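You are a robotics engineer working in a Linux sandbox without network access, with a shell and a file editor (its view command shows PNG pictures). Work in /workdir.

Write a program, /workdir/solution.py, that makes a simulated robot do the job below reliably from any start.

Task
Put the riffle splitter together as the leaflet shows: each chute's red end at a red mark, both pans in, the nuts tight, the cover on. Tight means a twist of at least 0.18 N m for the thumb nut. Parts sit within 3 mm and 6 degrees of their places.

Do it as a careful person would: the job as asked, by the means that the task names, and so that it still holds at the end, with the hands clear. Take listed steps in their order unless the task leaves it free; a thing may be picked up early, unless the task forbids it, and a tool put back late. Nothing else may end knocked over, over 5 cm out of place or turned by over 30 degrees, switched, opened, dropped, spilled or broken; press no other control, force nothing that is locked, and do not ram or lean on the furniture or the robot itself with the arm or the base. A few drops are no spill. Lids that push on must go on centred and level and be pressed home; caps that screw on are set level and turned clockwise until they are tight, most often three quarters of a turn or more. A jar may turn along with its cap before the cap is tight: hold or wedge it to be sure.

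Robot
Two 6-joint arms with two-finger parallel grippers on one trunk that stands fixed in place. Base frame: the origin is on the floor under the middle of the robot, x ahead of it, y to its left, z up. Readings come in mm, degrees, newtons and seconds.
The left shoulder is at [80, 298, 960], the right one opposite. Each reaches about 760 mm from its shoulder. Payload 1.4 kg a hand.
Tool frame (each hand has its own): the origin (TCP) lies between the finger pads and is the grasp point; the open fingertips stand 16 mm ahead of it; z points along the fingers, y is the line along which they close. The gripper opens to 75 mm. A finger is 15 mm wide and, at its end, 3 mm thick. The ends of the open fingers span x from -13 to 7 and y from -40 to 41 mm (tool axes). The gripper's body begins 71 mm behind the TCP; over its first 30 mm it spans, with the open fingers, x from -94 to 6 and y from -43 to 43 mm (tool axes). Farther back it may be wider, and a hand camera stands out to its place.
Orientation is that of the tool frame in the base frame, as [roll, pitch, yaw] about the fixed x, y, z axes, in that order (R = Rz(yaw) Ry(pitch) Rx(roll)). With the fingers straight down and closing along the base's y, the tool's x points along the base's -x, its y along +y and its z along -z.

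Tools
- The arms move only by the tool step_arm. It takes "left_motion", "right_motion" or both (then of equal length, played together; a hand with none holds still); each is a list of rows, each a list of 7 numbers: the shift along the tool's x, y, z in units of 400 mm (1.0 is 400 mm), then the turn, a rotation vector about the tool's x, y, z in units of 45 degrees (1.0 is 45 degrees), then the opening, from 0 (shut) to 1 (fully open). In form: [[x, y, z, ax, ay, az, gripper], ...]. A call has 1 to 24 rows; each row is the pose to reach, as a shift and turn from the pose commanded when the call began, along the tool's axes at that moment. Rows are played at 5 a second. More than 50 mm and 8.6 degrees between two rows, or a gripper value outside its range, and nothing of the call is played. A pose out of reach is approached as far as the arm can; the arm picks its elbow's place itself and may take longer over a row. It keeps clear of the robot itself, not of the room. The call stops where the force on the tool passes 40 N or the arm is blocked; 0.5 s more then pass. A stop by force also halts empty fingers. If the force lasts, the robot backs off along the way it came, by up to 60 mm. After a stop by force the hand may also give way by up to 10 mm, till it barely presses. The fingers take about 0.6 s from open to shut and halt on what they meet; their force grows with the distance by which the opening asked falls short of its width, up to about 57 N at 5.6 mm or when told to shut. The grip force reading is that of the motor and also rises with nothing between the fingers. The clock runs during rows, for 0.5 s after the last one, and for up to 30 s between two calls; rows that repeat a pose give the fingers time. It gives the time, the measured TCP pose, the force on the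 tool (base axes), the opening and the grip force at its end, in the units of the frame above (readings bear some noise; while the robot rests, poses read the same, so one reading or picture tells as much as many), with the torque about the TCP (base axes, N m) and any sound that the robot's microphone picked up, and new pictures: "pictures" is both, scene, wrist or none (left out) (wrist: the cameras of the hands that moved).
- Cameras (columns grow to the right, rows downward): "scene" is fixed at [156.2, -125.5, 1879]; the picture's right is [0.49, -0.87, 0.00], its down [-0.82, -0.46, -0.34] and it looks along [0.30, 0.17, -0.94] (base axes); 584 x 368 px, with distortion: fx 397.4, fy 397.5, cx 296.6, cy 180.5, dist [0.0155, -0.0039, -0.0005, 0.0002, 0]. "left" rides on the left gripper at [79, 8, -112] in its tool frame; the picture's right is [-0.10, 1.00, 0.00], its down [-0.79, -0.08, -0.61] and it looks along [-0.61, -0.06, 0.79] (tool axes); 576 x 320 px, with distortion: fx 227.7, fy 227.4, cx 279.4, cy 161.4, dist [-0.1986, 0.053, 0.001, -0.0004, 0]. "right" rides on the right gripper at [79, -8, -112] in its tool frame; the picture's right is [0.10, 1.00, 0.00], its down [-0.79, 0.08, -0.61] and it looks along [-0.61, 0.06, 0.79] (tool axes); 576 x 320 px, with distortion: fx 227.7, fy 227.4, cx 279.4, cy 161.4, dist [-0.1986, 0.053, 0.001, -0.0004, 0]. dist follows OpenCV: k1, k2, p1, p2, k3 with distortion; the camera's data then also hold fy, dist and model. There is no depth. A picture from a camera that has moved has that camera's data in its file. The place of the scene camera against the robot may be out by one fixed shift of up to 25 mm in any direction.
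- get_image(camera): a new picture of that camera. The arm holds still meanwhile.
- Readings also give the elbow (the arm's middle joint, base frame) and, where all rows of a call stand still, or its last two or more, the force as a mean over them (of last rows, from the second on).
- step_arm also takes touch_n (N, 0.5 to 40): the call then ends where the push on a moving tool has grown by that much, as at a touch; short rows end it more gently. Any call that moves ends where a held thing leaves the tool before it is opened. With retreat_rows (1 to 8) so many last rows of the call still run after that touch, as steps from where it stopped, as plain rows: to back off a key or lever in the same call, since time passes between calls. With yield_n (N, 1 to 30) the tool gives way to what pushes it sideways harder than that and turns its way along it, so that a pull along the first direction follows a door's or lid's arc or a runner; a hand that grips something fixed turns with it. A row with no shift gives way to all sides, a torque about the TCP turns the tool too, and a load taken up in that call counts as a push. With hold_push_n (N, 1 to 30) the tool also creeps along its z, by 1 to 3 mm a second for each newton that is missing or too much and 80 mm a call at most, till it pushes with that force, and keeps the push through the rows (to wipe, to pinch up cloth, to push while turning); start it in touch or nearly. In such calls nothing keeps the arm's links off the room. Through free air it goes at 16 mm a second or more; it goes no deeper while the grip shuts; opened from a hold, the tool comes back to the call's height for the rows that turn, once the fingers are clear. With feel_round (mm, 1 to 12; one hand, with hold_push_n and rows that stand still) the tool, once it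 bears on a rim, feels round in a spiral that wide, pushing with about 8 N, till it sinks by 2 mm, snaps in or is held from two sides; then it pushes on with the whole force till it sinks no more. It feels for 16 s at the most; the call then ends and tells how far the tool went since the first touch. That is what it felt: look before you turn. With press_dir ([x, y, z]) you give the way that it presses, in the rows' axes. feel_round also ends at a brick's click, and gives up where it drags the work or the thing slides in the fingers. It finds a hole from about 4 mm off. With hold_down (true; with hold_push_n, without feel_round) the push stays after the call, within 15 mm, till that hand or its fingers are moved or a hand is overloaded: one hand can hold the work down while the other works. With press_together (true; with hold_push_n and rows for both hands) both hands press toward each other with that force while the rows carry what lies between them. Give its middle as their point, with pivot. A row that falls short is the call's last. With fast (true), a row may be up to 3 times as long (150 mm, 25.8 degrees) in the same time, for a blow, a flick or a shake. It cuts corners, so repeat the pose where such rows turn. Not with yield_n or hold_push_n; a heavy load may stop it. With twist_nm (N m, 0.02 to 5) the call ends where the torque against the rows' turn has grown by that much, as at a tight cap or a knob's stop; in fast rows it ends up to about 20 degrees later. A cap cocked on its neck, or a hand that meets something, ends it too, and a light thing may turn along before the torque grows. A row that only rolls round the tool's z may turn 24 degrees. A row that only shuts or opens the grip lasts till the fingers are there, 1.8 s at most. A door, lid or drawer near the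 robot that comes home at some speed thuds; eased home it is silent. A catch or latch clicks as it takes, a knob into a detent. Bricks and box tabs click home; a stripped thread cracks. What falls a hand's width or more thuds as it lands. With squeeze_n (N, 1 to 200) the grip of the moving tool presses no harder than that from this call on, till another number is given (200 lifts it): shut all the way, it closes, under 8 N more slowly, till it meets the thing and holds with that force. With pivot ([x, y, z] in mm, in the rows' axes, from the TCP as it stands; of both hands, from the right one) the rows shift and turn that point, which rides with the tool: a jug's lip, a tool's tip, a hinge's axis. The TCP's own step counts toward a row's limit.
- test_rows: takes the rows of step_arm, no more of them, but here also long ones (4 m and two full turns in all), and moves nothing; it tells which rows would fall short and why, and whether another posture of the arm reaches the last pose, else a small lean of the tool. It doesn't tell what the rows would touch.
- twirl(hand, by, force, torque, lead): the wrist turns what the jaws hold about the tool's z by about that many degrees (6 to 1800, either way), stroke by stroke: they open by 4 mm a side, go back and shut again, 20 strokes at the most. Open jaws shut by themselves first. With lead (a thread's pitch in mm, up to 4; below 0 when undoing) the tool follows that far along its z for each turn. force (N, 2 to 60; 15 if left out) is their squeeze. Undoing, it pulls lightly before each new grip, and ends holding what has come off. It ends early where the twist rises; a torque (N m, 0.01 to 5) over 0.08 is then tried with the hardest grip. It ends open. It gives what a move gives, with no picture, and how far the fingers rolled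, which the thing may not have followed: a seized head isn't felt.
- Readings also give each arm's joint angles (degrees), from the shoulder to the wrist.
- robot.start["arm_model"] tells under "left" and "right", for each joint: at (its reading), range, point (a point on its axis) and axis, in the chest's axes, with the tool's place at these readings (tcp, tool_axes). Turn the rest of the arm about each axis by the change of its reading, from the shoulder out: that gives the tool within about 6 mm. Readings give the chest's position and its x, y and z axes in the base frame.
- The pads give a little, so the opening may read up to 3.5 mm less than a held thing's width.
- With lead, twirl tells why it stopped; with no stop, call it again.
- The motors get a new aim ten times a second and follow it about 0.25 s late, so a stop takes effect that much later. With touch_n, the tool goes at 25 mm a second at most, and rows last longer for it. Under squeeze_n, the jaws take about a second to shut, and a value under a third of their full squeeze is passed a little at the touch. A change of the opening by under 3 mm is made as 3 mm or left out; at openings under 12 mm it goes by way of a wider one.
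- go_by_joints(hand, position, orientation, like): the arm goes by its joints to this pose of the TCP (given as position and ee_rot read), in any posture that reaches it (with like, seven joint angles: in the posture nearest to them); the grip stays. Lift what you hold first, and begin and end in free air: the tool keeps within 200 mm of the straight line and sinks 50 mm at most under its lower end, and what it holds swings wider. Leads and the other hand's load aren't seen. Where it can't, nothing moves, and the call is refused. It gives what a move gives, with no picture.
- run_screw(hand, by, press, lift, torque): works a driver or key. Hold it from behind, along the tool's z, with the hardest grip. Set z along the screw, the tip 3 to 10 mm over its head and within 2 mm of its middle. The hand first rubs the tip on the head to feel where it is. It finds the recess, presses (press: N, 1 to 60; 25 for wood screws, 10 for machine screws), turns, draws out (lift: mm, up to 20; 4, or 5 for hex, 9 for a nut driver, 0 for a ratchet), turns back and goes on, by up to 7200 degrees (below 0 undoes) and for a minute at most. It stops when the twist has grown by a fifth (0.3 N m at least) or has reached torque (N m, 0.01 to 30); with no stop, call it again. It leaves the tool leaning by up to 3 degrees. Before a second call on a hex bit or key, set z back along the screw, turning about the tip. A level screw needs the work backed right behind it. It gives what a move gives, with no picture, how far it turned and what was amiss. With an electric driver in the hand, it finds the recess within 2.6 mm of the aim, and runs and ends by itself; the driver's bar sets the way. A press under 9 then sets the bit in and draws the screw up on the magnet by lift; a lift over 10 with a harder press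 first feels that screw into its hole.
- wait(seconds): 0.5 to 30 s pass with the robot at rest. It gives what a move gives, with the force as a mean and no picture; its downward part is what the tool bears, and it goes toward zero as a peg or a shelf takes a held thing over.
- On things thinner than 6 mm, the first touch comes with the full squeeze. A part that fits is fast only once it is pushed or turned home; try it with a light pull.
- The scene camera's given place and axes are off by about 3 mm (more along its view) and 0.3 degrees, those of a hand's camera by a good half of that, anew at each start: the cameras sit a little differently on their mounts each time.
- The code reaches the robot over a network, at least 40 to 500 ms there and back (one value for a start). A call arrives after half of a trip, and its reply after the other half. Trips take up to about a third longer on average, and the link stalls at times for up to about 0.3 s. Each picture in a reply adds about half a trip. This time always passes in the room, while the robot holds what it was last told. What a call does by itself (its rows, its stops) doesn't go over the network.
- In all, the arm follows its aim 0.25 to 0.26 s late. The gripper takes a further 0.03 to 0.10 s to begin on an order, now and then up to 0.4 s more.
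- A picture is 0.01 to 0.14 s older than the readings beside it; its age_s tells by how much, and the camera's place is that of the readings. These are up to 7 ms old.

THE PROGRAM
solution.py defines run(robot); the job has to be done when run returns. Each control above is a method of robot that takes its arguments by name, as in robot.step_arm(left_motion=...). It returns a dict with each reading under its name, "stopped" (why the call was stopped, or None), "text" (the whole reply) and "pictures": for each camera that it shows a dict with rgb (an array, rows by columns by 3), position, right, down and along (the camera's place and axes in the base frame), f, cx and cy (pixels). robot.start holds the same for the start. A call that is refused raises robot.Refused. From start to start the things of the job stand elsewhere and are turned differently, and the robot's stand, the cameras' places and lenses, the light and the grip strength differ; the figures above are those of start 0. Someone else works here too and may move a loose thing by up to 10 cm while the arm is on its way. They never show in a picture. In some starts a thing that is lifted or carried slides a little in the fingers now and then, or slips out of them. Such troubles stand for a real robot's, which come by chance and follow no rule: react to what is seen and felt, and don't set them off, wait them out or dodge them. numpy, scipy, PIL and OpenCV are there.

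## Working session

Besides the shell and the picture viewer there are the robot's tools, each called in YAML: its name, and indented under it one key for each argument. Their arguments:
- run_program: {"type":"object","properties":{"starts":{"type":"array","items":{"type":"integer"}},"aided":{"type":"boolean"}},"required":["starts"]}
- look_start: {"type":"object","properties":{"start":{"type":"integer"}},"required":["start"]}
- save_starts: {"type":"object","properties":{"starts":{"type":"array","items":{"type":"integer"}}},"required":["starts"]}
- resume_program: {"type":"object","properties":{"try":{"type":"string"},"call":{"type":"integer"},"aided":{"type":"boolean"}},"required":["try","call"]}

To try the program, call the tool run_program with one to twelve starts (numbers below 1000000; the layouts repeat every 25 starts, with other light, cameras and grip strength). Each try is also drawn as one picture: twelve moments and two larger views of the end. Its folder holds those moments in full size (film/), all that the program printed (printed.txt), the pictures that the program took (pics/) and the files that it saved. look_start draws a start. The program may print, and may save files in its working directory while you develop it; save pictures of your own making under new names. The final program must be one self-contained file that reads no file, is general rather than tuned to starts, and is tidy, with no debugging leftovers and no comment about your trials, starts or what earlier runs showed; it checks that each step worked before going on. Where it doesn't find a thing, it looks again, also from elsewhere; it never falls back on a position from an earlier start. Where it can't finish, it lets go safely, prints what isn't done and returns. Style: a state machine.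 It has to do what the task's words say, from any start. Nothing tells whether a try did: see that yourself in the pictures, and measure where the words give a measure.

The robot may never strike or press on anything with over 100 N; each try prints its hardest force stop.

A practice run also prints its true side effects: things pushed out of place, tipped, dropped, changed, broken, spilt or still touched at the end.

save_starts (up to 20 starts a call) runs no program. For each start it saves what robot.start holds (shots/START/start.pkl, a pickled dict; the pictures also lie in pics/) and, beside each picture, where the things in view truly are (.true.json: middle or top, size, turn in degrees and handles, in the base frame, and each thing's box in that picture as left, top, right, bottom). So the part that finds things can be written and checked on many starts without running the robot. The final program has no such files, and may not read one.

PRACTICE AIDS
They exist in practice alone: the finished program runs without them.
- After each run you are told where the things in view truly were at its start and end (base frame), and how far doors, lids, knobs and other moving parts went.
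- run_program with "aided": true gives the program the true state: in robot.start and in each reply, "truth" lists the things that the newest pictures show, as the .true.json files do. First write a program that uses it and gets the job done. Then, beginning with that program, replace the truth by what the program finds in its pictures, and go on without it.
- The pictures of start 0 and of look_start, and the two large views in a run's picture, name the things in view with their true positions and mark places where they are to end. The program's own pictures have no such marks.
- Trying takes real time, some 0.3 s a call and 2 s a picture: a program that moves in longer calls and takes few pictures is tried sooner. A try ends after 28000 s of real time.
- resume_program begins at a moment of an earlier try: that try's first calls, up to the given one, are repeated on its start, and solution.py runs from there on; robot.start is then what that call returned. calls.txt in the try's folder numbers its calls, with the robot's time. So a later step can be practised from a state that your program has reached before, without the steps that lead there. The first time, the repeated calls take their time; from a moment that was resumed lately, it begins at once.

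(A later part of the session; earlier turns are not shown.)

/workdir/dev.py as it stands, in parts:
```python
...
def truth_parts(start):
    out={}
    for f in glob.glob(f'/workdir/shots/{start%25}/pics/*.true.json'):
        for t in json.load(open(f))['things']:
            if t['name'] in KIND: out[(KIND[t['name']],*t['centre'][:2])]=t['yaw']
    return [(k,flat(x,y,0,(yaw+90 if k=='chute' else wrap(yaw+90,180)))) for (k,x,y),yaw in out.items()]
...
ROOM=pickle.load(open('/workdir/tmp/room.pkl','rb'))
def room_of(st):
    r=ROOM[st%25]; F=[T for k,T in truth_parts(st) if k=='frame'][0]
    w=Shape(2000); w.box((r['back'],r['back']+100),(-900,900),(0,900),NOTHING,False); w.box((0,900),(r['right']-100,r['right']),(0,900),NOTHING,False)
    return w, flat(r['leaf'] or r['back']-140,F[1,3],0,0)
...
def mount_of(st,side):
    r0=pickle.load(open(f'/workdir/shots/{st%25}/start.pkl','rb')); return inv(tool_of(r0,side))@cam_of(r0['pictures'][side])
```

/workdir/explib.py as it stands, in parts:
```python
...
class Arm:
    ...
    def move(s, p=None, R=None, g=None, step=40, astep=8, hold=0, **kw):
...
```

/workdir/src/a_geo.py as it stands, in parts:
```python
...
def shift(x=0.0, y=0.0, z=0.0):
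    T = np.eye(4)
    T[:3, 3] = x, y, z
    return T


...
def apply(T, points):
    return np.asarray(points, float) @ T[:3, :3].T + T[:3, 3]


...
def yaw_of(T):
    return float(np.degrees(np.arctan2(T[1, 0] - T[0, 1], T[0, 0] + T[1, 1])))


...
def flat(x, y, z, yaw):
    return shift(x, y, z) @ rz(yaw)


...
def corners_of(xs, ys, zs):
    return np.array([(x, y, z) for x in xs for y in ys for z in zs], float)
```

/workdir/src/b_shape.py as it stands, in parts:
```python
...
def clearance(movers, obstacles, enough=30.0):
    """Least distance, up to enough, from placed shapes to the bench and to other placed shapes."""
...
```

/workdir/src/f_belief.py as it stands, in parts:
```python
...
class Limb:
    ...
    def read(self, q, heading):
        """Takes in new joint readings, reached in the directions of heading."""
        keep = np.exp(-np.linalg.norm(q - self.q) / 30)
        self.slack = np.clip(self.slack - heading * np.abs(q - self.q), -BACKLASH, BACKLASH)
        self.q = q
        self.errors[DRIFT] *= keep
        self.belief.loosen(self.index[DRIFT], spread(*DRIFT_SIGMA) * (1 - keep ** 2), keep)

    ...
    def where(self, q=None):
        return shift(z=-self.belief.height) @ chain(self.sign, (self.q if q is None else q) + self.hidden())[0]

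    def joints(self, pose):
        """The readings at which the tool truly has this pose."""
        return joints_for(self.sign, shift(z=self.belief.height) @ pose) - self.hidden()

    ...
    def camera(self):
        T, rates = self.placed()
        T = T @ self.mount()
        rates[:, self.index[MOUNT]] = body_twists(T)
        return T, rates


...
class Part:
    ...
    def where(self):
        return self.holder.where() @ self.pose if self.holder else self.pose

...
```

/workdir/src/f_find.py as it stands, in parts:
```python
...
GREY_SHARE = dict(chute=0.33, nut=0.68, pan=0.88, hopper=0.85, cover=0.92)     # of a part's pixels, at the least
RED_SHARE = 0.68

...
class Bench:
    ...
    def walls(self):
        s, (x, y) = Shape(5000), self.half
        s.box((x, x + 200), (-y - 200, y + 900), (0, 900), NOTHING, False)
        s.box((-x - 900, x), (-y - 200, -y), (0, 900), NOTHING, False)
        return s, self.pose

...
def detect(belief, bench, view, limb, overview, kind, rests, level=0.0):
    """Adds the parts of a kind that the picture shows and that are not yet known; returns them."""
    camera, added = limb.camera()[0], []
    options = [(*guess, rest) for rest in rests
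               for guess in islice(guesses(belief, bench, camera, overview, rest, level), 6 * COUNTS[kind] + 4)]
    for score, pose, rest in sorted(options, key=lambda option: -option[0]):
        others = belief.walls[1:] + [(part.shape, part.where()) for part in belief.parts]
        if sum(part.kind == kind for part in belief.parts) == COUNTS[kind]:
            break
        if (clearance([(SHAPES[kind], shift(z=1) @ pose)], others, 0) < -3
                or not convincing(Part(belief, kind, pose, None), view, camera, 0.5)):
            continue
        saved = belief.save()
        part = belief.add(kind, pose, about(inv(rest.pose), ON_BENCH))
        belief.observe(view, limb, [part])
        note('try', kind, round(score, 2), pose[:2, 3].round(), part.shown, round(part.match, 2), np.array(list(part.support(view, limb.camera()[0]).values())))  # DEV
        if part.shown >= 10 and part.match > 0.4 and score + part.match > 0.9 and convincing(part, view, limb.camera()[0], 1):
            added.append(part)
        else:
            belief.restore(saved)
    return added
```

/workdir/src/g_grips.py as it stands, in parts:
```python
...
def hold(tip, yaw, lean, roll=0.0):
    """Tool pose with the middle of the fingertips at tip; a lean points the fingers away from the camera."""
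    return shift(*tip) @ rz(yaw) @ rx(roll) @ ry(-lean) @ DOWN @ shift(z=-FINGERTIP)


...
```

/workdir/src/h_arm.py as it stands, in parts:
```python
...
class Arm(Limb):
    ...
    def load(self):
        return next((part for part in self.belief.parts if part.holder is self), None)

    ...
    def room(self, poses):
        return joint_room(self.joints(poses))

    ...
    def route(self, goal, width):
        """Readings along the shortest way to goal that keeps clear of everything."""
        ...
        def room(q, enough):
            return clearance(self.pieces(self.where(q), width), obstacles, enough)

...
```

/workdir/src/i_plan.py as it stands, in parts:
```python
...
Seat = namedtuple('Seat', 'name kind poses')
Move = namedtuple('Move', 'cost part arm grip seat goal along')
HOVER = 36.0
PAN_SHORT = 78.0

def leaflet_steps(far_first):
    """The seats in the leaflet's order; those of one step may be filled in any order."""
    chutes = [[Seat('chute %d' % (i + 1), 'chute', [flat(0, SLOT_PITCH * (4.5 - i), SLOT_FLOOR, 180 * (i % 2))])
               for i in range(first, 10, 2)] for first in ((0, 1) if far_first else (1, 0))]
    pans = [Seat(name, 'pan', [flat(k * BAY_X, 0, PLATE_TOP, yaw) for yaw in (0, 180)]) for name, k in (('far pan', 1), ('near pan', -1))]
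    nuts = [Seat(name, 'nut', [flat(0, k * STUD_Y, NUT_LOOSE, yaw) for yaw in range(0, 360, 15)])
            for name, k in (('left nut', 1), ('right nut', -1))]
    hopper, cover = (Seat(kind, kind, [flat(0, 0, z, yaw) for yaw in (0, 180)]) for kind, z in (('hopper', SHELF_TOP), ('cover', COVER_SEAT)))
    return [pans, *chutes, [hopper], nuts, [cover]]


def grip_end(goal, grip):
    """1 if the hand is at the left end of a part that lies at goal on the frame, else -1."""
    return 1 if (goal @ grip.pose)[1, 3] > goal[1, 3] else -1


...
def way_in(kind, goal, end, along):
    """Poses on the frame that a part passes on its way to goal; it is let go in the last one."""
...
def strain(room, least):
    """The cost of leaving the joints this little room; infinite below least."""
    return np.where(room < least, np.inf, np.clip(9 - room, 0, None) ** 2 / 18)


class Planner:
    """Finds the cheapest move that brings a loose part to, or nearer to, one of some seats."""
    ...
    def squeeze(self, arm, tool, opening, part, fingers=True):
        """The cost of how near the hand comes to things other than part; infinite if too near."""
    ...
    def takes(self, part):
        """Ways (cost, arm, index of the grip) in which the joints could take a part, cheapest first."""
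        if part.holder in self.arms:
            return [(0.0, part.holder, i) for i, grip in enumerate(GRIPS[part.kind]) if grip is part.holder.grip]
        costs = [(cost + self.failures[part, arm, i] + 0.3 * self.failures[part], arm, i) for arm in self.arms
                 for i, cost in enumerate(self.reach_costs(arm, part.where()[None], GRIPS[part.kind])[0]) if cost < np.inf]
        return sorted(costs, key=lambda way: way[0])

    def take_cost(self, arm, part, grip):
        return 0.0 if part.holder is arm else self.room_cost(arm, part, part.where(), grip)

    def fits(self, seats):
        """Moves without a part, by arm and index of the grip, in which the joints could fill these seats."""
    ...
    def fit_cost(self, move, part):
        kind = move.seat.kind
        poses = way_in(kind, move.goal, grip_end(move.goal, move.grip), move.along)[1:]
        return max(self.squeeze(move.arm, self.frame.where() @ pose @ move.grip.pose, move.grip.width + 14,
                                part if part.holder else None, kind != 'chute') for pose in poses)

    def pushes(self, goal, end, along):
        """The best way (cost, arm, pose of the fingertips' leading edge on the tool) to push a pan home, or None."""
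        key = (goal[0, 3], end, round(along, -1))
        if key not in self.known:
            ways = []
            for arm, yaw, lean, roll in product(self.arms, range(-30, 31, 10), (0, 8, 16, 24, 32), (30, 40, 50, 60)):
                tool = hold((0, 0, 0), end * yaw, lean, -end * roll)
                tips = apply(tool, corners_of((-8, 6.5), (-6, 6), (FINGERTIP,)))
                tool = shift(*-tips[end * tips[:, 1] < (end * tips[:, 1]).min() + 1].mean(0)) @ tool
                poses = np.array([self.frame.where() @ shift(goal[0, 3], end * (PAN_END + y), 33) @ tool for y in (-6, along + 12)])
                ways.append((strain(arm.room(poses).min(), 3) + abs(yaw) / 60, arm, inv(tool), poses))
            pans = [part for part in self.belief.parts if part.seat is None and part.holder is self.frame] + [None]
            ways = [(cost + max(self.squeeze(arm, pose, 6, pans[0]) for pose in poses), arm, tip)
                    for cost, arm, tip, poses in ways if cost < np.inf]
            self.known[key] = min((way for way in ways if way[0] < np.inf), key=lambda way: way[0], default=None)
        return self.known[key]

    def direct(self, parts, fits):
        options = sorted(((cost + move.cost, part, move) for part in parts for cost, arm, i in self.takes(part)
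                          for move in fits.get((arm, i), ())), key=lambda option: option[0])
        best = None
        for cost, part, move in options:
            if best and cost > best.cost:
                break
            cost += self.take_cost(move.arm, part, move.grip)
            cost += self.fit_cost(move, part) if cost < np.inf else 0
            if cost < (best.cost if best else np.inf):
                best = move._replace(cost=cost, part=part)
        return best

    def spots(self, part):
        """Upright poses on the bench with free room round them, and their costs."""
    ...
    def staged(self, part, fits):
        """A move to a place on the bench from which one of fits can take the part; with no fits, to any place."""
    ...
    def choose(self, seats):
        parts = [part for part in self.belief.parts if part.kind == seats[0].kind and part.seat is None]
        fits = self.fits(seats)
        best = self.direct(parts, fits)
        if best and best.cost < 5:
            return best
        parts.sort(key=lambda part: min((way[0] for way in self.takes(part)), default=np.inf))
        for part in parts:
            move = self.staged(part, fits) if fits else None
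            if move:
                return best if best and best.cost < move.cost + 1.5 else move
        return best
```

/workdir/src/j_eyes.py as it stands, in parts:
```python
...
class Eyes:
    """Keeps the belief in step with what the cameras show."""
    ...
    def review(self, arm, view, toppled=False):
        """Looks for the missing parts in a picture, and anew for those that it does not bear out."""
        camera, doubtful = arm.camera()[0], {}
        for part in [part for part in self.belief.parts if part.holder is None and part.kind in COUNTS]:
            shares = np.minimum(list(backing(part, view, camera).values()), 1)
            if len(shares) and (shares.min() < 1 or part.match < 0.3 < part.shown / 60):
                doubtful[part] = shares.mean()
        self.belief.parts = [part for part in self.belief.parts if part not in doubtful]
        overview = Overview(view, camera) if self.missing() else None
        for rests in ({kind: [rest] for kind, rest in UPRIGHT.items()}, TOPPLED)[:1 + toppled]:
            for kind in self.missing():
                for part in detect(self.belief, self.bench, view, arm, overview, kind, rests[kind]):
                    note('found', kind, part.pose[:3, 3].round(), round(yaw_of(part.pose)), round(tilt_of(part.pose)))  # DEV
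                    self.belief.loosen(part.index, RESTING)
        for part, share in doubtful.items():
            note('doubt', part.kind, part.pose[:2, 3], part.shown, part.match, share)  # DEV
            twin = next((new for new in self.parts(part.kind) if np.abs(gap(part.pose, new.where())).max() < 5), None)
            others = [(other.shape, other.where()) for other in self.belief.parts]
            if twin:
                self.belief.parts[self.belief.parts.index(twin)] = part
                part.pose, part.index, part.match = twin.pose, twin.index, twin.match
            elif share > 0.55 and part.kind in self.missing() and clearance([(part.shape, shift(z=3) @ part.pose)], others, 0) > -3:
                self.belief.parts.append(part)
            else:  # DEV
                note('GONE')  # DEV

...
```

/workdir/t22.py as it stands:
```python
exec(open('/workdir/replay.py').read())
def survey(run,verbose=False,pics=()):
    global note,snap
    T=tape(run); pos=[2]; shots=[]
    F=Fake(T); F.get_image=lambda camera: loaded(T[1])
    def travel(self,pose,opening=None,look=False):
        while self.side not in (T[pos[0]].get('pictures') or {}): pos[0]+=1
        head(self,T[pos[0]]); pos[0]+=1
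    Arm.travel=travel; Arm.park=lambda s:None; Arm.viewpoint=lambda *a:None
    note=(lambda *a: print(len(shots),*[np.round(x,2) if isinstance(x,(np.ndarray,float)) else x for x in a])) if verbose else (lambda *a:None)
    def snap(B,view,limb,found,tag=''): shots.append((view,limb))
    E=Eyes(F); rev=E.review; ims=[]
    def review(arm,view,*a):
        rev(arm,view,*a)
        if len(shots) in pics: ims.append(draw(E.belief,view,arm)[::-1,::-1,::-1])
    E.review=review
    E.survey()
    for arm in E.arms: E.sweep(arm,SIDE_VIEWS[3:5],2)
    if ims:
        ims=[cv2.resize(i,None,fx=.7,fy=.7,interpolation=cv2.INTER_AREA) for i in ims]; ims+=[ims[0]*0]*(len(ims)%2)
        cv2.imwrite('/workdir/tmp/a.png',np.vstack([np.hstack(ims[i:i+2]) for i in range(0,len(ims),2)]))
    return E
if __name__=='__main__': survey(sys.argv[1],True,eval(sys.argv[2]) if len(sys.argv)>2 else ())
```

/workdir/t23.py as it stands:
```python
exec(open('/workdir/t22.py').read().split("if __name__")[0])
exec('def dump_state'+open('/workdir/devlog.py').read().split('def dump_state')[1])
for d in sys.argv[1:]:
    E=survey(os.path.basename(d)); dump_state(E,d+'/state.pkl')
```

View /workdir/tmp/a.png

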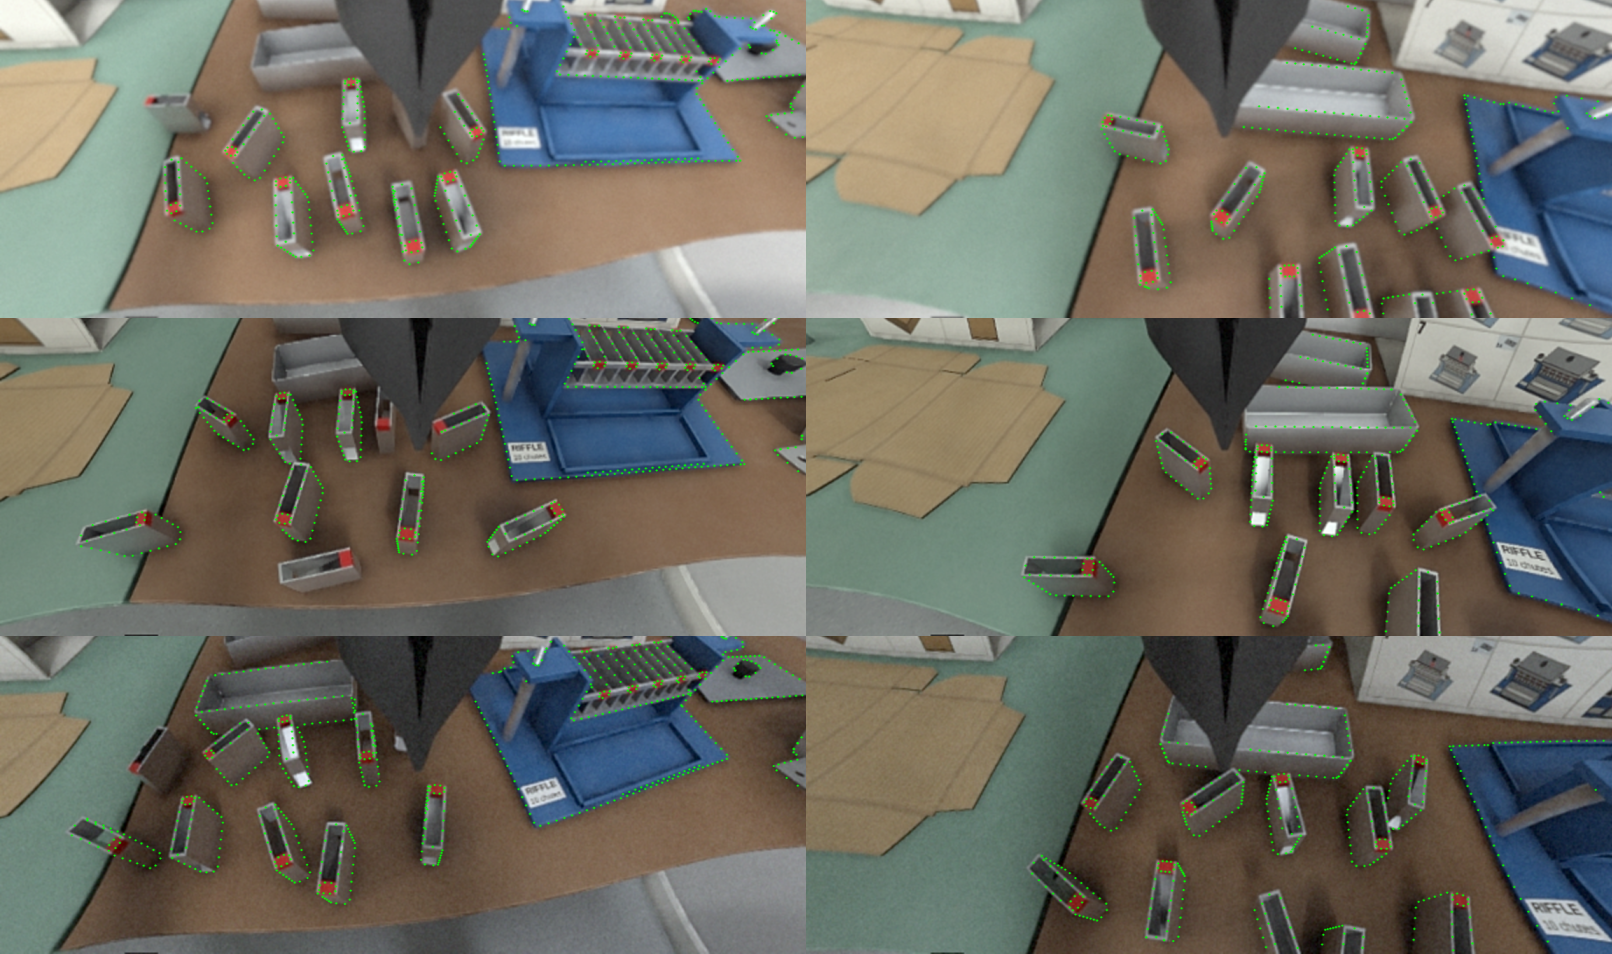

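```bash
cd /workdir; python - <<'E'
p='src/f_find.py'; s=open(p).read()
s=s.replace("RED_SHARE = 0.68","RED_SHARE = 0.42").replace("view, camera, 0.5)):","view, camera, 0.6)):")
open(p,'w').write(s)
p='src/j_eyes.py'; s=open(p).read()
s=s.replace("            if len(shares) and (shares.min() < 1 or part.match < 0.3 < part.shown / 60):","            near = np.linalg.norm(part.pose[:3, 3] - camera[:3, 3]) < 400\n            if len(shares) and (near or shares.max() < 0.5) and (shares.min() < 1 or part.match < 0.3 < part.shown / 60):")
open(p,'w').write(s)
E
sed -i 's/F.get_image=lambda camera: loaded(T\[1\])/G=iter([r for r in T[1:] if "clock" not in r]); F.get_image=lambda camera: loaded(next(G))/' t22.py
(ls -d runs/016_* | xargs -P2 -n6 python t23.py); python cmp.py 016 | cut -d' ' -f1-22 | sed 's/leaf.*//'
```

```text
0 err 4.1/8.9 lost [] extra [('nut', 563, -439)] 
1 err 2.9/5.2 lost [('chute', 371, 282)] extra [('nut', 709, -409)] 
2 err 3.0/4.7 lost [] extra [('nut', 708, -425)] 
3 err 2.2/4.1 lost [] extra [('nut', 632, -337)] 
4 err 3.3/5.6 lost [] extra [('nut', 732, -294)] 
5 err 3.3/4.9 lost [] extra [('nut', 711, -292)] 
6 err 3.2/4.8 lost [] extra [('nut', 667, -464)] 
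7 err 2.3/3.3 lost [] extra [('nut', 630, -340)] 
8 err 2.1/3.5 lost [] extra [('nut', 697, -336)] 
9 err 3.3/4.9 lost [] extra [('nut', 725, -412)] 
10 err 1.8/2.8 lost [] extra [('nut', 645, -347)] 
22 err 2.9/4.3 lost [] extra [('nut', 699, -228)] 
```

```bash
cd /workdir; cat > t24.py <<'E'
exec(open('/workdir/replay.py').read())
def world(st):
    R=type('R',(),{})(); R.start=pickle.load(open(f'/workdir/shots/{st%25}/start.pkl','rb'))
    E=Eyes(R); B=E.belief; f=sorted(glob.glob(f'/workdir/runs/0*_start{st}/state.pkl'))
    if f:
        S=pickle.load(open(f[-1],'rb')); parts=S['parts']; E.bench.pose,E.bench.half=S['bench']; leaf=S['leaflet']; B.height=S['height']
        for a,e in zip(E.arms,S['errors']): a.errors=e; a.errors[DRIFT]=0
    else:
        parts=sorted(truth_parts(st),key=lambda p:p[0]!='frame'); r=ROOM[st]; leaf=room_of(st)[1]
        E.bench.pose,E.bench.half=flat(r['back']-241,r['right']+530,0,0),np.array([241.,530])
    for k,T in parts: B.add(k,T,RESTING)
    E.frame=B.parts[0]; B.walls=[E.bench.walls(),(SHAPES['leaflet'],leaf)]
    for a in E.arms: a.q=a.joints(hold((250,420*a.sign,250),0,0)); a.width=20
    return E
def gname(m):
    T=m.grip.pose; z=T[:3,2]; return 'lean%d'%round(np.degrees(np.arcsin(T[2,0])*-1)) 
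def play(st,routes=True):
    E=world(st); out=[]; t0=time.time()
    def go(arm,pose,w):
        if not routes: return
        try: arm.route(arm.joints(pose),w)
        except Trouble: out.append('NOROUTE')
        arm.q=arm.joints(pose)
    for step in leaflet_steps(True):
        seats=list(step); n=0
        while seats and any(p.seat is None for p in E.parts(seats[0].kind)):
            n+=1; P=Planner(E.arms,E.frame,E.bench,Counter()); m=P.choose(seats)
            if m is None or n>2*len(step)+2: out.append('FAIL-'+seats[0].name.replace(' ','')); [setattr(p,'seat',1) for p in [q for q in E.parts(seats[0].kind) if q.seat is None][:len(seats)]]; break
            out.append('%s%s%s:%.1f'%(m.part.kind[0] if m.part.kind!='cover' else 'k',m.arm.side[0].upper(),'' if m.seat else '>',m.cost)+('p' if m.along else ''))
            for a in E.arms:
                if a is not m.arm: a.q=a.joints(hold((250,420*a.sign,250),0,0))
            a=m.arm; go(a,shift(z=HOVER)@m.part.where()@m.grip.pose,m.grip.opening)
            m.part.put(a,a.where()@inv(m.grip.pose),RESTING); a.width=m.grip.width
            if m.seat:
                go(a,E.frame.where()@way_in(m.part.kind,m.goal,grip_end(m.goal,m.grip),m.along)[0]@m.grip.pose,0)
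                m.part.put(E.frame,E.frame.where()@m.goal,RESTING); m.part.seat=m.seat; seats=[s for s in seats if s is not m.seat]
            else:
                go(a,shift(z=HOVER)@m.goal@m.grip.pose,0); m.part.put(None,m.goal,RESTING)
            a.q=a.joints(shift(z=HOVER)@m.part.where()@m.grip.pose) if a.room(shift(z=HOVER)@m.part.where()@m.grip.pose)>0 else a.q
    print(st,'%.0fs'%(time.time()-t0),' '.join(out),flush=True)
if __name__=='__main__':
    for st in sys.argv[1:]: play(int(st))
E
timeout 500 python t24.py 0
```

```text
0 16s pL:0.9 pL>:5.8 pL:3.2p cL:0.3 cL:0.3 cL:0.3 cL:0.7 cL:0.7 cL:0.3 cL:0.3 cL:0.6 cL:0.7 cL:0.9 hR:0.4 nR:0.7 nR>:4.2 nL:0.9 kR:0.6
```

```bash
cd /workdir; seq 1 24 | timeout 570 xargs -P2 -n1 python t24.py 2>&1 | sort -n | sed 's/:0\././g'
```

```text
1 11s pL.9 FAIL-farpan cL.5 cR.7 cL:1.1 cL:1.5 cL>:1.0 cR.3 cL.7 cL.9 cL:1.7 cL>:2.3 cR.0 hR.2 nR.8 nR:2.0 kR.5
2 15s pL.9 pL>:5.8 pL:3.2p cL.3 cL.7 cR.7 cL:1.5 cL:3.6 cL.5 cL.8 cR:1.0 cL:1.6 cL>:2.1 cR.3 hR.2 nR:1.6 nR:4.6 kR.3
3 12s pL.8 FAIL-farpan cL.7 cL.7 cL.9 cL:1.2 cL>:1.4 cR.0 cL.7 cL.9 cR.9 cL:1.2 cR:1.2 hR.1 nR:1.0 nR:4.8 kR.5
4 14s pL.9 FAIL-farpan cL.7 cL.9 cL.9 cL:1.7 cL>:2.7 cR.7 cL.7 cL.9 cL:1.2 cL:1.2 cL:1.5 hR.5 nR:1.1 nR>:8.8 nL:1.2 kR.8
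5 24s pL.8 pL>:8.9 pL:4.4p cL.3 cL.7 cL.7 cL.9 cL:1.0 cL.5 cL.7 cL.7 cL.9 cL>:2.7 cR.7 hR.4 nR:1.0 nR>:7.4 nL.9 kR.8
6 13s pL.6 FAIL-farpan cL.4 cL.7 cL.9 cL:1.2 cL:2.5 cL.7 cL.8 cL:1.1 cL:1.5 cL>:3.4 cR.4 hR.2 nR:1.2 nR:3.8 kR.5
7 13s pL:1.0 FAIL-farpan cL.7 cL.8 cL:1.1 cL:1.5 cL:2.5 cL.7 cL.9 cL:1.2 cL:1.5 cL>:2.2 cR.3 hR.0 nR.9 FAIL-leftnut kR.3
8 16s pL.6 FAIL-farpan cL.3 cL.3 cL.7 cL.9 cL:1.1 cL.3 cL.7 cL.7 cL>:1.9 cR.3 cL>:2.1 cR.3 hR.2 nR.9 nR>:5.5 nL:1.1 kR.6
9 17s pL.9 pL>:6.2 pL:3.3p cL.7 cL.9 cL:1.2 cL>:1.3 cR.3 cL>:1.3 cR.3 cL.7 cL:1.0 cL:1.5 cL:3.8 cL>:1.2 cR.4 hR.2 nR:1.1 FAIL-leftnut kR.3
10 16s pL:3.9 pL:4.1p cL.3 cL.7 cL>:2.2 cL:1.0 cL>:1.7 cR.3 cL>:1.1 cR.4 cL.7 cL.7 cL:1.1 cL:1.5 cL>:5.4 cR.4 hR.1 nR:1.0 FAIL-leftnut kR.3
11 12s pL.8 FAIL-farpan cL.4 cL.7 cL:1.0 cR:1.3 cL:4.2 cL.7 cL.9 cL:1.2 cL>:1.3 cR.3 cL>:2.0 cR.3 hR.2 nR:1.8 kR.5
12 15s pL.9 pL>:6.7 pL:3.2p cL.3 cL.7 cL.9 cL:1.2 cL:1.5 cL.3 cL.7 cL:1.1 cL>:3.4 cR.0 cL>:1.6 cR.3 hR.2 nR:1.3 kR.5
13 11s pL.9 pL:3.6p cL.3 cL.7 cL.7 cL.9 cL:1.7 cL.6 cL.7 cL.9 cL:1.1 cL:1.4 hR.4 nR.9 kR.6
14 10s pL.6 FAIL-farpan cL.3 cL.3 cL.4 cL.7 cL.8 cL.3 cL.3 cL.7 cL.7 cL.9 hR.2 FAIL-leftnut kR.6
15 12s pL.6 pL:4.3p cL.3 cL.7 cL.9 cL:1.2 cL:1.7 cL.7 cL.7 cL:1.1 cL:3.3 cL>:1.3 cR.3 hR.0 nR:1.2 kR.2
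16 16s pL.9 pL>:8.6 pL:3.2p cL.3 cL.3 cL.3 cL.7 cL.7 cL.3 cL.3 cL>:1.4 cL.7 cL>:2.0 cR.3 cL>:2.0 cL.7 hR.4 nR:1.0 kR.8
17 11s pL.9 pL:5.3p cL.3 cL.4 cL.7 cL.8 cR.9 cL.3 cL.7 cL.7 cL.9 cL:1.2 hR.0 nR:1.2 kR.5
18 13s pL.8 pL:3.0p cL.2 cL.3 cL.7 cL.7 cL:1.5 cL.3 cL.4 cL.7 cL.9 cL:1.2 hR.0 nR:4.1 kR.4
19 15s pL.9 pL>:5.0 pL:2.3p cL.0 cL.0 cL.3 cL.3 cL.7 cL.0 cL.6 cL.6 cL>:1.4 cL.6 cL>:5.5 cL.7 hR.2 nR:3.4 kR.6
20 11s pL.8 FAIL-farpan cL.3 cL.5 cL.7 cL.9 cL:1.2 cL.3 cL.7 cL.9 cL:1.2 cL>:1.1 cR.0 hR.6 nR:2.0 kR.3
21 10s pL.6 pL:3.2p cL.3 cL.3 cL.7 cL.7 cL.9 cL.3 cL.3 cL.7 cL.9 cL:3.8 hR.5 nR:1.0 kR.8
22 12s pL.9 pL>:7.0 pL:3.3p cL.3 cL.4 cL.7 cL:1.0 cL.9 cL.3 cL.7 cL.8 cL:1.4 cL:1.2 hR.4 nR:2.1 FAIL-leftnut kR.7
23 20s pL.9 pL>:7.9 pR:3.0p cR.4 cL.7 cL:1.1 cL:1.5 cL:3.3 cL.7 cL.9 cL:1.2 cL>:1.8 cR.0 cL>:2.4 cR.0 hR.2 nR:1.0 kR.5
24 14s pL.9 FAIL-farpan cL.7 cL.7 cL.7 cL.9 cL.9 cL.7 cL.7 cL>:1.4 cR.3 cL>:4.7 cL.7 cL>:2.4 cR.4 hR.3 nR:1.5 kR.6
```

```bash
cd /workdir; cat > t25.py <<'E'
exec(open('/workdir/t24.py').read().split("if __name__")[0])
for st in map(int,sys.argv[1:]):
    E=world(st); P=Planner(E.arms,E.frame,E.bench,Counter()); seats=leaflet_steps(True)[0][:1]; fits=P.fits(seats); o=[]
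    for p in sorted(E.parts('pan'),key=lambda p:p.pose[0,3]):
        tk=P.takes(p); ok=[(c+P.take_cost(a,p,GRIPS['pan'][i])) for c,a,i in tk]; o.append('%s takes %d ok %d %.1f'%(p.pose[:2,3].round(),len(tk),sum(np.isfinite(ok)),min(ok,default=99)))
    mv=[m for ms in fits.values() for m in ms]; fc=[m.cost+P.fit_cost(m,p) for m in mv]
    F=E.frame.pose; leaf=inv(F)@E.belief.walls[1][1]
    print(st,F[:2,3].round(),round(yaw_of(F)),'leaf',leaf[:2,3].round(),round(yaw_of(leaf)),o,'fits',len(mv),sum(np.isfinite(fc)),'%.1f'%min(fc,default=99),'push',[(e,P.pushes(seats[0].poses[0],e,78) is not None) for e in (1,-1)],'spots',len(P.spots(p)[0]))
E
seq 0 24 | xargs -P2 -n13 python t25.py | sort -n
```

```text
0 [515.  31.] -3 leaf [154.   6.] 2 ['[556. 314.] takes 127 ok 60 0.2', '[707. 378.] takes 19 ok 6 1.8'] fits 122 6 2.1 push [(1, False), (-1, True)] spots 486
1 [508. -69.] 9 leaf [158.  10.] -11 ['[602. 239.] takes 96 ok 71 0.4', '[713. 284.] takes 16 ok 7 0.9'] fits 126 8 2.1 push [(1, False), (-1, True)] spots 438
2 [492. -70.] 10 leaf [158. -22.] -13 ['[553. 259.] takes 126 ok 101 0.1', '[695. 284.] takes 18 ok 5 1.3'] fits 214 24 2.1 push [(1, True), (-1, True)] spots 332
3 [515. -70.] -7 leaf [152.  22.] 7 ['[582. 248.] takes 114 ok 91 0.2', '[705. 275.] takes 16 ok 7 1.0'] fits 158 16 1.7 push [(1, True), (-1, True)] spots 434
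4 [566. -21.] -4 leaf [148.   6.] 2 ['[634. 281.] takes 51 ok 35 0.5', '[745. 309.] takes 7 ok 0 inf'] fits 72 2 5.2 push [(1, False), (-1, True)] spots 420
5 [544.  16.] -2 leaf [132.  14.] 1 ['[606. 304.] takes 106 ok 68 0.4', '[691. 352.] takes 21 ok 8 0.8'] fits 92 4 3.9 push [(1, False), (-1, True)] spots 344
6 [504. -70.] 2 leaf [156.   2.] -2 ['[561. 238.] takes 120 ok 91 0.2', '[689. 261.] takes 31 ok 13 0.5'] fits 138 14 1.8 push [(1, False), (-1, True)] spots 300
7 [504. -90.] 1 leaf [156.  14.] -1 ['[576. 255.] takes 124 ok 89 0.3', '[698. 249.] takes 19 ok 4 1.6'] fits 138 14 1.7 push [(1, False), (-1, True)] spots 398
8 [511. -13.] 1 leaf [144. -18.] -3 ['[566. 333.] takes 125 ok 88 0.2', '[658. 349.] takes 29 ok 12 0.5'] fits 128 8 2.1 push [(1, False), (-1, True)] spots 502
9 [500. -91.] 9 leaf [146.  30.] -8 ['[548. 285.] takes 128 ok 103 0.1', '[686. 298.] takes 20 ok 6 0.9'] fits 202 18 2.0 push [(1, True), (-1, True)] spots 340
10 [496. -71.] 6 leaf [164. -18.] -5 ['[581. 257.] takes 120 ok 86 0.4', '[719. 252.] takes 14 ok 1 3.9'] fits 202 22 1.7 push [(1, True), (-1, True)] spots 386
11 [499. -72.] 9 leaf [151. -24.] -9 ['[575. 244.] takes 119 ok 89 0.2', '[674. 256.] takes 25 ok 12 0.8'] fits 136 12 2.1 push [(1, False), (-1, True)] spots 444
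12 [499. -46.] 9 leaf [151. -24.] -9 ['[578. 255.] takes 117 ok 100 0.2', '[715. 249.] takes 11 ok 3 1.8'] fits 194 22 2.1 push [(1, True), (-1, True)] spots 516
13 [533.  -6.] 1 leaf [141.  -2.] -1 ['[568. 290.] takes 126 ok 77 0.2', '[687. 348.] takes 21 ok 10 0.8'] fits 136 8 2.5 push [(1, True), (-1, True)] spots 590
14 [505.  12.] -4 leaf [121.   8.] 4 ['[568. 340.] takes 126 ok 84 0.2', '[675. 401.] takes 29 ok 16 0.5'] fits 136 12 2.1 push [(1, False), (-1, True)] spots 384
15 [484. -81.] 4 leaf [172. -12.] -4 ['[558. 216.] takes 126 ok 80 0.3', '[663. 307.] takes 27 ok 19 0.5'] fits 218 28 1.7 push [(1, True), (-1, True)] spots 474
16 [517.  39.] -3 leaf [125.   7.] 3 ['[575. 292.] takes 122 ok 55 0.4', '[701. 362.] takes 15 ok 4 2.0'] fits 122 6 2.2 push [(1, False), (-1, True)] spots 230
17 [488. -43.] -6 leaf [155.  16.] 6 ['[559. 235.] takes 127 ok 82 0.2', '[684. 291.] takes 27 ok 15 0.5'] fits 160 22 1.6 push [(1, False), (-1, True)] spots 608
18 [477. -39.] 0 leaf [135.   0.] 0 ['[518. 290.] takes 198 ok 162 0.1', '[648. 315.] takes 55 ok 37 0.5'] fits 222 32 1.7 push [(1, True), (-1, True)] spots 514
19 [478.  26.] 1 leaf [186.  -3.] -1 ['[570. 333.] takes 126 ok 103 0.2', '[712. 357.] takes 15 ok 2 1.8'] fits 220 34 1.7 push [(1, True), (-1, True)] spots 540
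20 [485. -56.] 0 leaf [147.   0.] 0 ['[559. 227.] takes 119 ok 90 0.1', '[682. 255.] takes 23 ok 10 0.8'] fits 156 20 1.7 push [(1, False), (-1, True)] spots 406
21 [527.  38.] 5 leaf [140. -12.] -5 ['[567. 344.] takes 124 ok 74 0.3', '[647. 346.] takes 31 ok 20 0.5'] fits 142 12 2.1 push [(1, True), (-1, True)] spots 366
22 [530.  12.] 0 leaf [136.  10.] -2 ['[583. 325.] takes 118 ok 77 0.2', '[723. 378.] takes 10 ok 1 2.5'] fits 138 10 2.1 push [(1, True), (-1, True)] spots 380
23 [505. -81.] 5 leaf [125. -11.] -5 ['[570. 279.] takes 121 ok 102 0.2', '[700. 275.] takes 19 ok 3 1.6'] fits 132 12 2.0 push [(1, False), (-1, True)] spots 274
24 [532. -14.] -11 leaf [143.  28.] 11 ['[628. 300.] takes 36 ok 14 0.5', '[740. 306.] takes 8 ok 3 1.6'] fits 110 12 2.1 push [(1, False), (-1, True)] spots 316
```

```bash
cd /workdir; cat > t26.py <<'E'
exec(open('/workdir/t24.py').read().split("if __name__")[0])
def gd(g): 
    T=g.pose; tip=apply(T,[0,0,16]); return 'tip%s cam%s z%s'%(tip[:2].round(),T[:2,0].round(1),T[:3,2].round(2))
for st in map(int,sys.argv[1:]):
    E=world(st); P=Planner(E.arms,E.frame,E.bench,Counter()); seats=leaflet_steps(True)[0][:1]; fits=P.fits(seats)
    near,p=sorted(E.parts('pan'),key=lambda p:p.pose[0,3]); near.put(E.frame,E.frame.pose@leaflet_steps(True)[0][1].poses[0],RESTING); near.seat=1
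    G=GRIPS['pan']; print(st,round(yaw_of(p.pose)))
    for c,a,i in P.takes(p):
        c2=P.take_cost(a,p,G[i])
        if c2<np.inf: print('  take',a.side,round(c+c2,1),gd(G[i]))
    for (a,i),ms in fits.items():
        c=min(m.cost+P.fit_cost(m,p) for m in ms)
        if c<np.inf: print('  fit',a.side,round(c,1),gd(G[i]))
    poses,costs,others=P.spots(p)
    rooms=np.array([clearance([(p.shape, shift(z=26) @ T)], [(s, shift(z=26) @ U) for s, U in others], 26) for T in poses])
    print(len(poses),[(int(T[0,3]),int(T[1,3]),round(yaw_of(T)),int(r)) for T,r in zip(poses,rooms) if r>8 and abs(yaw_of(T))<=90])
E
python t26.py 7
```

```text
7 10
  take left 1.6 tip[ 0. 86.] cam[-0.8  0. ] z[ 0.62  0.   -0.79]
  take left 1.4 tip[12. 86.] cam[-0.8  0. ] z[ 0.62  0.   -0.79]
  take left 2.7 tip[20. 86.] cam[-0.7  0. ] z[ 0.71  0.   -0.71]
  take left 2.5 tip[20. 86.] cam[-0.8  0. ] z[ 0.62  0.   -0.79]
  take left 2.9 tip[-12.  86.] cam[-0.9  0. ] z[ 0.5   0.   -0.87]
  fit right 3.9 tip[-12. -86.] cam[-1.  0.] z[ 0.26  0.   -0.97]
  fit right 3.1 tip[  0. -86.] cam[-0.9  0. ] z[ 0.37  0.   -0.93]
  fit right 2.3 tip[ 12. -86.] cam[-0.9  0. ] z[ 0.37  0.   -0.93]
  fit right 1.7 tip[ 20. -86.] cam[-0.9  0. ] z[ 0.37  0.   -0.93]
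  fit right 3.6 tip[ 12. -86.] cam[-0.9  0. ] z[ 0.5   0.   -0.87]
  fit right 2.1 tip[ 20. -86.] cam[-0.9  0. ] z[ 0.5   0.   -0.87]
  fit right 3.9 tip[12. 86.] cam[ 1. -0.] z[-0.26  0.   -0.97]
  fit right 3.1 tip[ 0. 86.] cam[ 0.9 -0. ] z[-0.37  0.   -0.93]
  fit right 2.3 tip[-12.  86.] cam[ 0.9 -0. ] z[-0.37  0.   -0.93]
  fit right 1.7 tip[-20.  86.] cam[ 0.9 -0. ] z[-0.37  0.   -0.93]
  fit right 3.6 tip[-12.  86.] cam[ 0.9 -0. ] z[-0.5   0.   -0.87]
  fit right 2.1 tip[-20.  86.] cam[ 0.9 -0. ] z[-0.5   0.   -0.87]
  fit right 2.4 tip[  0. -86.] cam[-1.  0.] z[ 0.26  0.   -0.97]
  fit right 2.4 tip[ 0. 86.] cam[ 1. -0.] z[-0.26  0.   -0.97]
644 [(537, -570, -80, 16), (565, -570, 80, 15), (565, -570, -80, 20), (572, 234, 0, 19), (572, 234, -20, 11), (572, 269, 0, 10), (593, -571, 80, 9), (593, -571, -80, 20), (600, 233, 0, 19), (600, 233, 20, 20), (600, 233, 40, 18), (600, 233, -40, 12), (600, 233, -20, 15), (600, 268, 20, 16), (600, 268, 60, 8), (600, 268, -20, 23), (600, 303, -60, 11), (600, 303, -20, 13), (621, -571, 80, 9), (621, -571, -80, 20), (627, 198, 80, 11), (627, 198, -80, 8), (628, 233, 20, 12), (628, 233, 40, 9), (628, 233, 60, 26), (628, 233, 80, 8), (628, 233, -80, 24), (628, 233, -60, 10), (628, 233, -40, 20), (628, 233, -20, 22), (628, 268, 0, 21), (628, 268, 20, 26), (628, 268, 40, 26), (628, 268, 60, 19), (628, 268, 80, 26), (628, 268, -80, 26), (628, 268, -60, 26), (628, 268, -40, 21), (628, 268, -20, 26), (628, 303, 0, 18), (628, 303, 80, 18), (628, 303, -80, 16), (628, 303, -60, 26), (628, 303, -40, 26), (628, 303, -20, 26), (629, 338, -80, 10), (629, 338, -60, 19), (649, -571, 80, 9), (649, -571, -80, 20), (649, -536, -80, 12), (649, -536, -60, 20), (649, -536, -40, 14), (649, -501, 0, 21), (649, -501, -20, 15), (649, -466, 0, 22), (649, -466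, -20, 8), (655, 198, 80, 17), (655, 198, -80, 26), (655, 198, -60, 10), (655, 198, -40, 11), (656, 233, 0, 9), (656, 233, 40, 11), (656, 233, 60, 14), (656, 233, 80, 26), (656, 233, -80, 26), (656, 233, -60, 26), (656, 233, -40, 26), (656, 268, 0, 26), (656, 268, 20, 26), (656, 268, 40, 26), (656, 268, 60, 26), (656, 268, 80, 26), (656, 268, -80, 26), (656, 268, -60, 26), (656, 268, -40, 26), (656, 268, -20, 26), (656, 303, 0, 26), (656, 303, 20, 17), (656, 303, 40, 22), (656, 303, 60, 17), (656, 303, 80, 11), (656, 303, -80, 26), (656, 303, -60, 26), (656, 303, -40, 26), (656, 303, -20, 26), (657, 338, -80, 15), (657, 338, -60, 26), (677, -571, 80, 20), (677, -571, -80, 20), (677, -536, -80, 17), (677, -536, -60, 26), (677, -536, -40, 14), (677, -501, 0, 26), (677, -501, 20, 23), (677, -501, -60, 9), (677, -501, -40, 22), (677, -501, -20, 26), (677, -466, 0, 20), (677, -466, 20, 26), (677, -466, 40, 8), (677, -466, -40, 8), (677, -466, -20, 26), (683, 198, 80, 10), (683, 198, -80, 25), (683, 198, -60, 11), (684, 233, 0, 9), (684, 233, 40, 8), (684, 233, 60, 26), (684, 233, 80, 26), (684, 233, -80, 25), (684, 233, -60, 26), (684, 233, -40, 13), (684, 268, 0, 26), (684, 268, 20, 26), (684, 268, 40, 26), (684, 268, 60, 26), (684, 268, 80, 26), (684, 268, -80, 25), (684, 268, -60, 26), (684, 268, -40, 26), (684, 268, -20, 26), (684, 303, 0, 26), (684, 303, 20, 26), (684, 303, 40, 26), (684, 303, 60, 26), (684, 303, 80, 26), (684, 303, -80, 25), (684, 303, -60, 26), (684, 303, -40, 26), (684, 303, -20, 26), (685, 338, 60, 22), (685, 338, 80, 20), (685, 338, -80, 22), (685, 338, -60, 26), (685, 373, 80, 16), (705, -502, 0, 26), (705, -502, 20, 26), (705, -502, -20, 26), (705, -467, 0, 26), (705, -467, 20, 26), (705, -467, -20, 26), (712, 232, 0, 9), (712, 267, 0, 26), (712,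 267, 20, 26), (712, 267, -20, 26), (712, 302, 0, 26), (712, 302, 20, 26), (712, 302, -20, 26), (733, -502, 0, 26), (733, -467, 0, 26), (740, 232, 0, 9), (740, 267, 0, 26), (740, 302, 0, 26)]
```

```bash
cd /workdir; python - <<'E'
p='src/i_plan.py'; s=open(p).read()
old=s[s.index("    def pushes("):s.index("    def direct(")]
new='''    def pushes(self, goal, end, along):
        """The best way to push a pan home, by the outside of its rear wall or the inside of its front wall, or None."""
        key = (goal[0, 3], end, round(along, -1))
        if key not in self.known:
            walls = ([(end * PAN_END, roll, 33) for roll in (30, 40, 50, 60)]
                     + [(end * (5 - PAN_END), roll, 38) for roll in (-10, 0, 10)])
            ways = []
            for arm, yaw, lean, (y, roll, z), x in product(self.arms, range(-30, 31, 10), range(0, 33, 8), walls, (0, 9)):
                tool = hold((0, 0, 0), end * yaw, lean, -end * roll)
                tips = apply(tool, corners_of((-8, 6.5), (-6, 6), (FINGERTIP,)))
                lead = tips[end * tips[:, 1] < (end * tips[:, 1]).min() + 1].mean(0)
                place = shift(goal[0, 3] + x * np.sign(goal[0, 3]), y, z)
                poses = np.array([self.frame.where() @ place @ shift(*(end * back * EY - lead)) @ tool for back in (-6, 20, along + 12)])
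                cost = strain(arm.room(poses).min(), 3) + abs(yaw) / 60 + x / 20
                ways += [(Push(cost, arm, inv(tool) @ shift(*lead), place), poses)] * bool(cost < np.inf)
            pan = next((part for part in self.belief.parts if part.seat is None and part.holder is self.frame), None)
            ways = [way._replace(cost=way.cost + max(self.squeeze(way.arm, pose, 6, pan) for pose in poses)) for way, poses in ways]
            self.known[key] = min((way for way in ways if way.cost < np.inf), key=lambda way: way.cost, default=None)
        return self.known[key]

'''
s=s.replace(old,new)
s=s.replace("Move = namedtuple('Move', 'cost part arm grip seat goal along')\n","Move = namedtuple('Move', 'cost part arm grip seat goal along')\nPush = namedtuple('Push', 'cost arm tip place')      # the fingertips' leading edge on the tool, and its goal on the frame\n")
s=s.replace("    return [pans, *chutes, [hopper], nuts, [cover]]","    return [pans[:1], pans[1:], *chutes, [hopper], nuts[:1], nuts[1:], [cover]]")
s=s.replace('''            if move:
                return best if best and best.cost < move.cost + 1.5 else move
        return best
''','''            if move:
                return best if best and best.cost < move.cost + 1.5 else move
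        return best or next(filter(None, (self.staged(part, None) for part in parts if fits)), None)
''')
open(p,'w').write(s)
E
sed -i 's/if not routes: return/if not routes: arm.q=arm.joints(pose); return/; s/play(int(st))/play(int(st),False)/' t24.py; sed -i 's/for step in leaflet_steps(True):/for step in [s for s in leaflet_steps(True) if s[0].kind in os.environ.get("K","pan chute hopper nut cover")]:/' t24.py
seq 0 24 | K="pan hopper nut" timeout 570 xargs -P2 -n1 python t24.py 2>&1 | sort -n | sed 's/:0\././g'
```

```text
0 11s pL:3.2p pL.9 hR.4 nR>:3.7 nL.9 nR:1.1
1 21s pL>:3.2 pL>:2.1 pL>:2.1 pL>:2.1 FAIL-farpan pL.6 hR.2 nR:1.1 nR:2.0
2 10s pL:3.2p pL.9 hR.2 nR:1.6 nR:4.6
3 24s pL>:1.8 pL>:1.8 pL>:1.8 pL>:1.8 FAIL-farpan pL.9 hR.1 nR:4.8 nR:1.0
4 17s pL>:2.8 pL>:2.7 pL>:2.7 pL>:2.7 FAIL-farpan pL.9 hR.5 nR>:4.3 nL:1.2 nR:5.3
5 12s pL>:8.9 pL:4.4p pL.8 hR.4 nR>:4.1 nL.9 nR:3.9
6 10s pL:3.4p pL.9 hR.2 nR:2.3 nR:3.7
7 10s pL:4.8p pL:1.5 hR.0 nR:1.2 FAIL-rightnut
8 13s pL:3.2p pL.9 hR.2 nR>:3.7 nL.7 nR:2.1
9 10s pL:3.3p pL.6 hR.2 nR:1.2 FAIL-rightnut
10 10s pL:4.1p pL:2.9 hR.1 nR:1.1 FAIL-rightnut
11 9s pL:3.8p pL.8 hR.2 nR:1.8
12 9s pL:3.2p pL.8 hR.2 nR:1.3
13 9s pL:3.6p pL.9 hR.4 nR>:3.9 nL.9
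14 21s pL>:4.2 pL>:2.9 pL>:2.8 pL>:2.8 FAIL-farpan pL.7 hR.2 FAIL-leftnut
15 10s pL:4.3p pL.6 hR.0 nR:1.3
16 14s pL>:6.1 pL:3.2p pL:2.0 hR.4 nR>:4.2 nL:1.0
17 10s pL:3.2p pL.9 hR.0 nR:3.6
18 12s pL:3.0p pL.6 hR.0 nR:7.1
19 11s pL:2.3p pL.8 hR.2 FAIL-leftnut
20 11s pL:3.2p pL.8 hR.6 nR:3.3
21 10s pL:3.2p pL.6 hR.5 nR>:4.1 nL.7
22 10s pL:3.3p pL:1.9 hR.4 nR>:5.4 nL.9 FAIL-rightnut
23 12s pL>:6.7 pR:3.0p pL.8 hR.2 nR:1.2
24 18s pL>:3.0 pL>:2.9 pL>:2.9 pL>:2.9 FAIL-farpan pL:1.3 hR.3 nR>:4.9 nL:1.0
```

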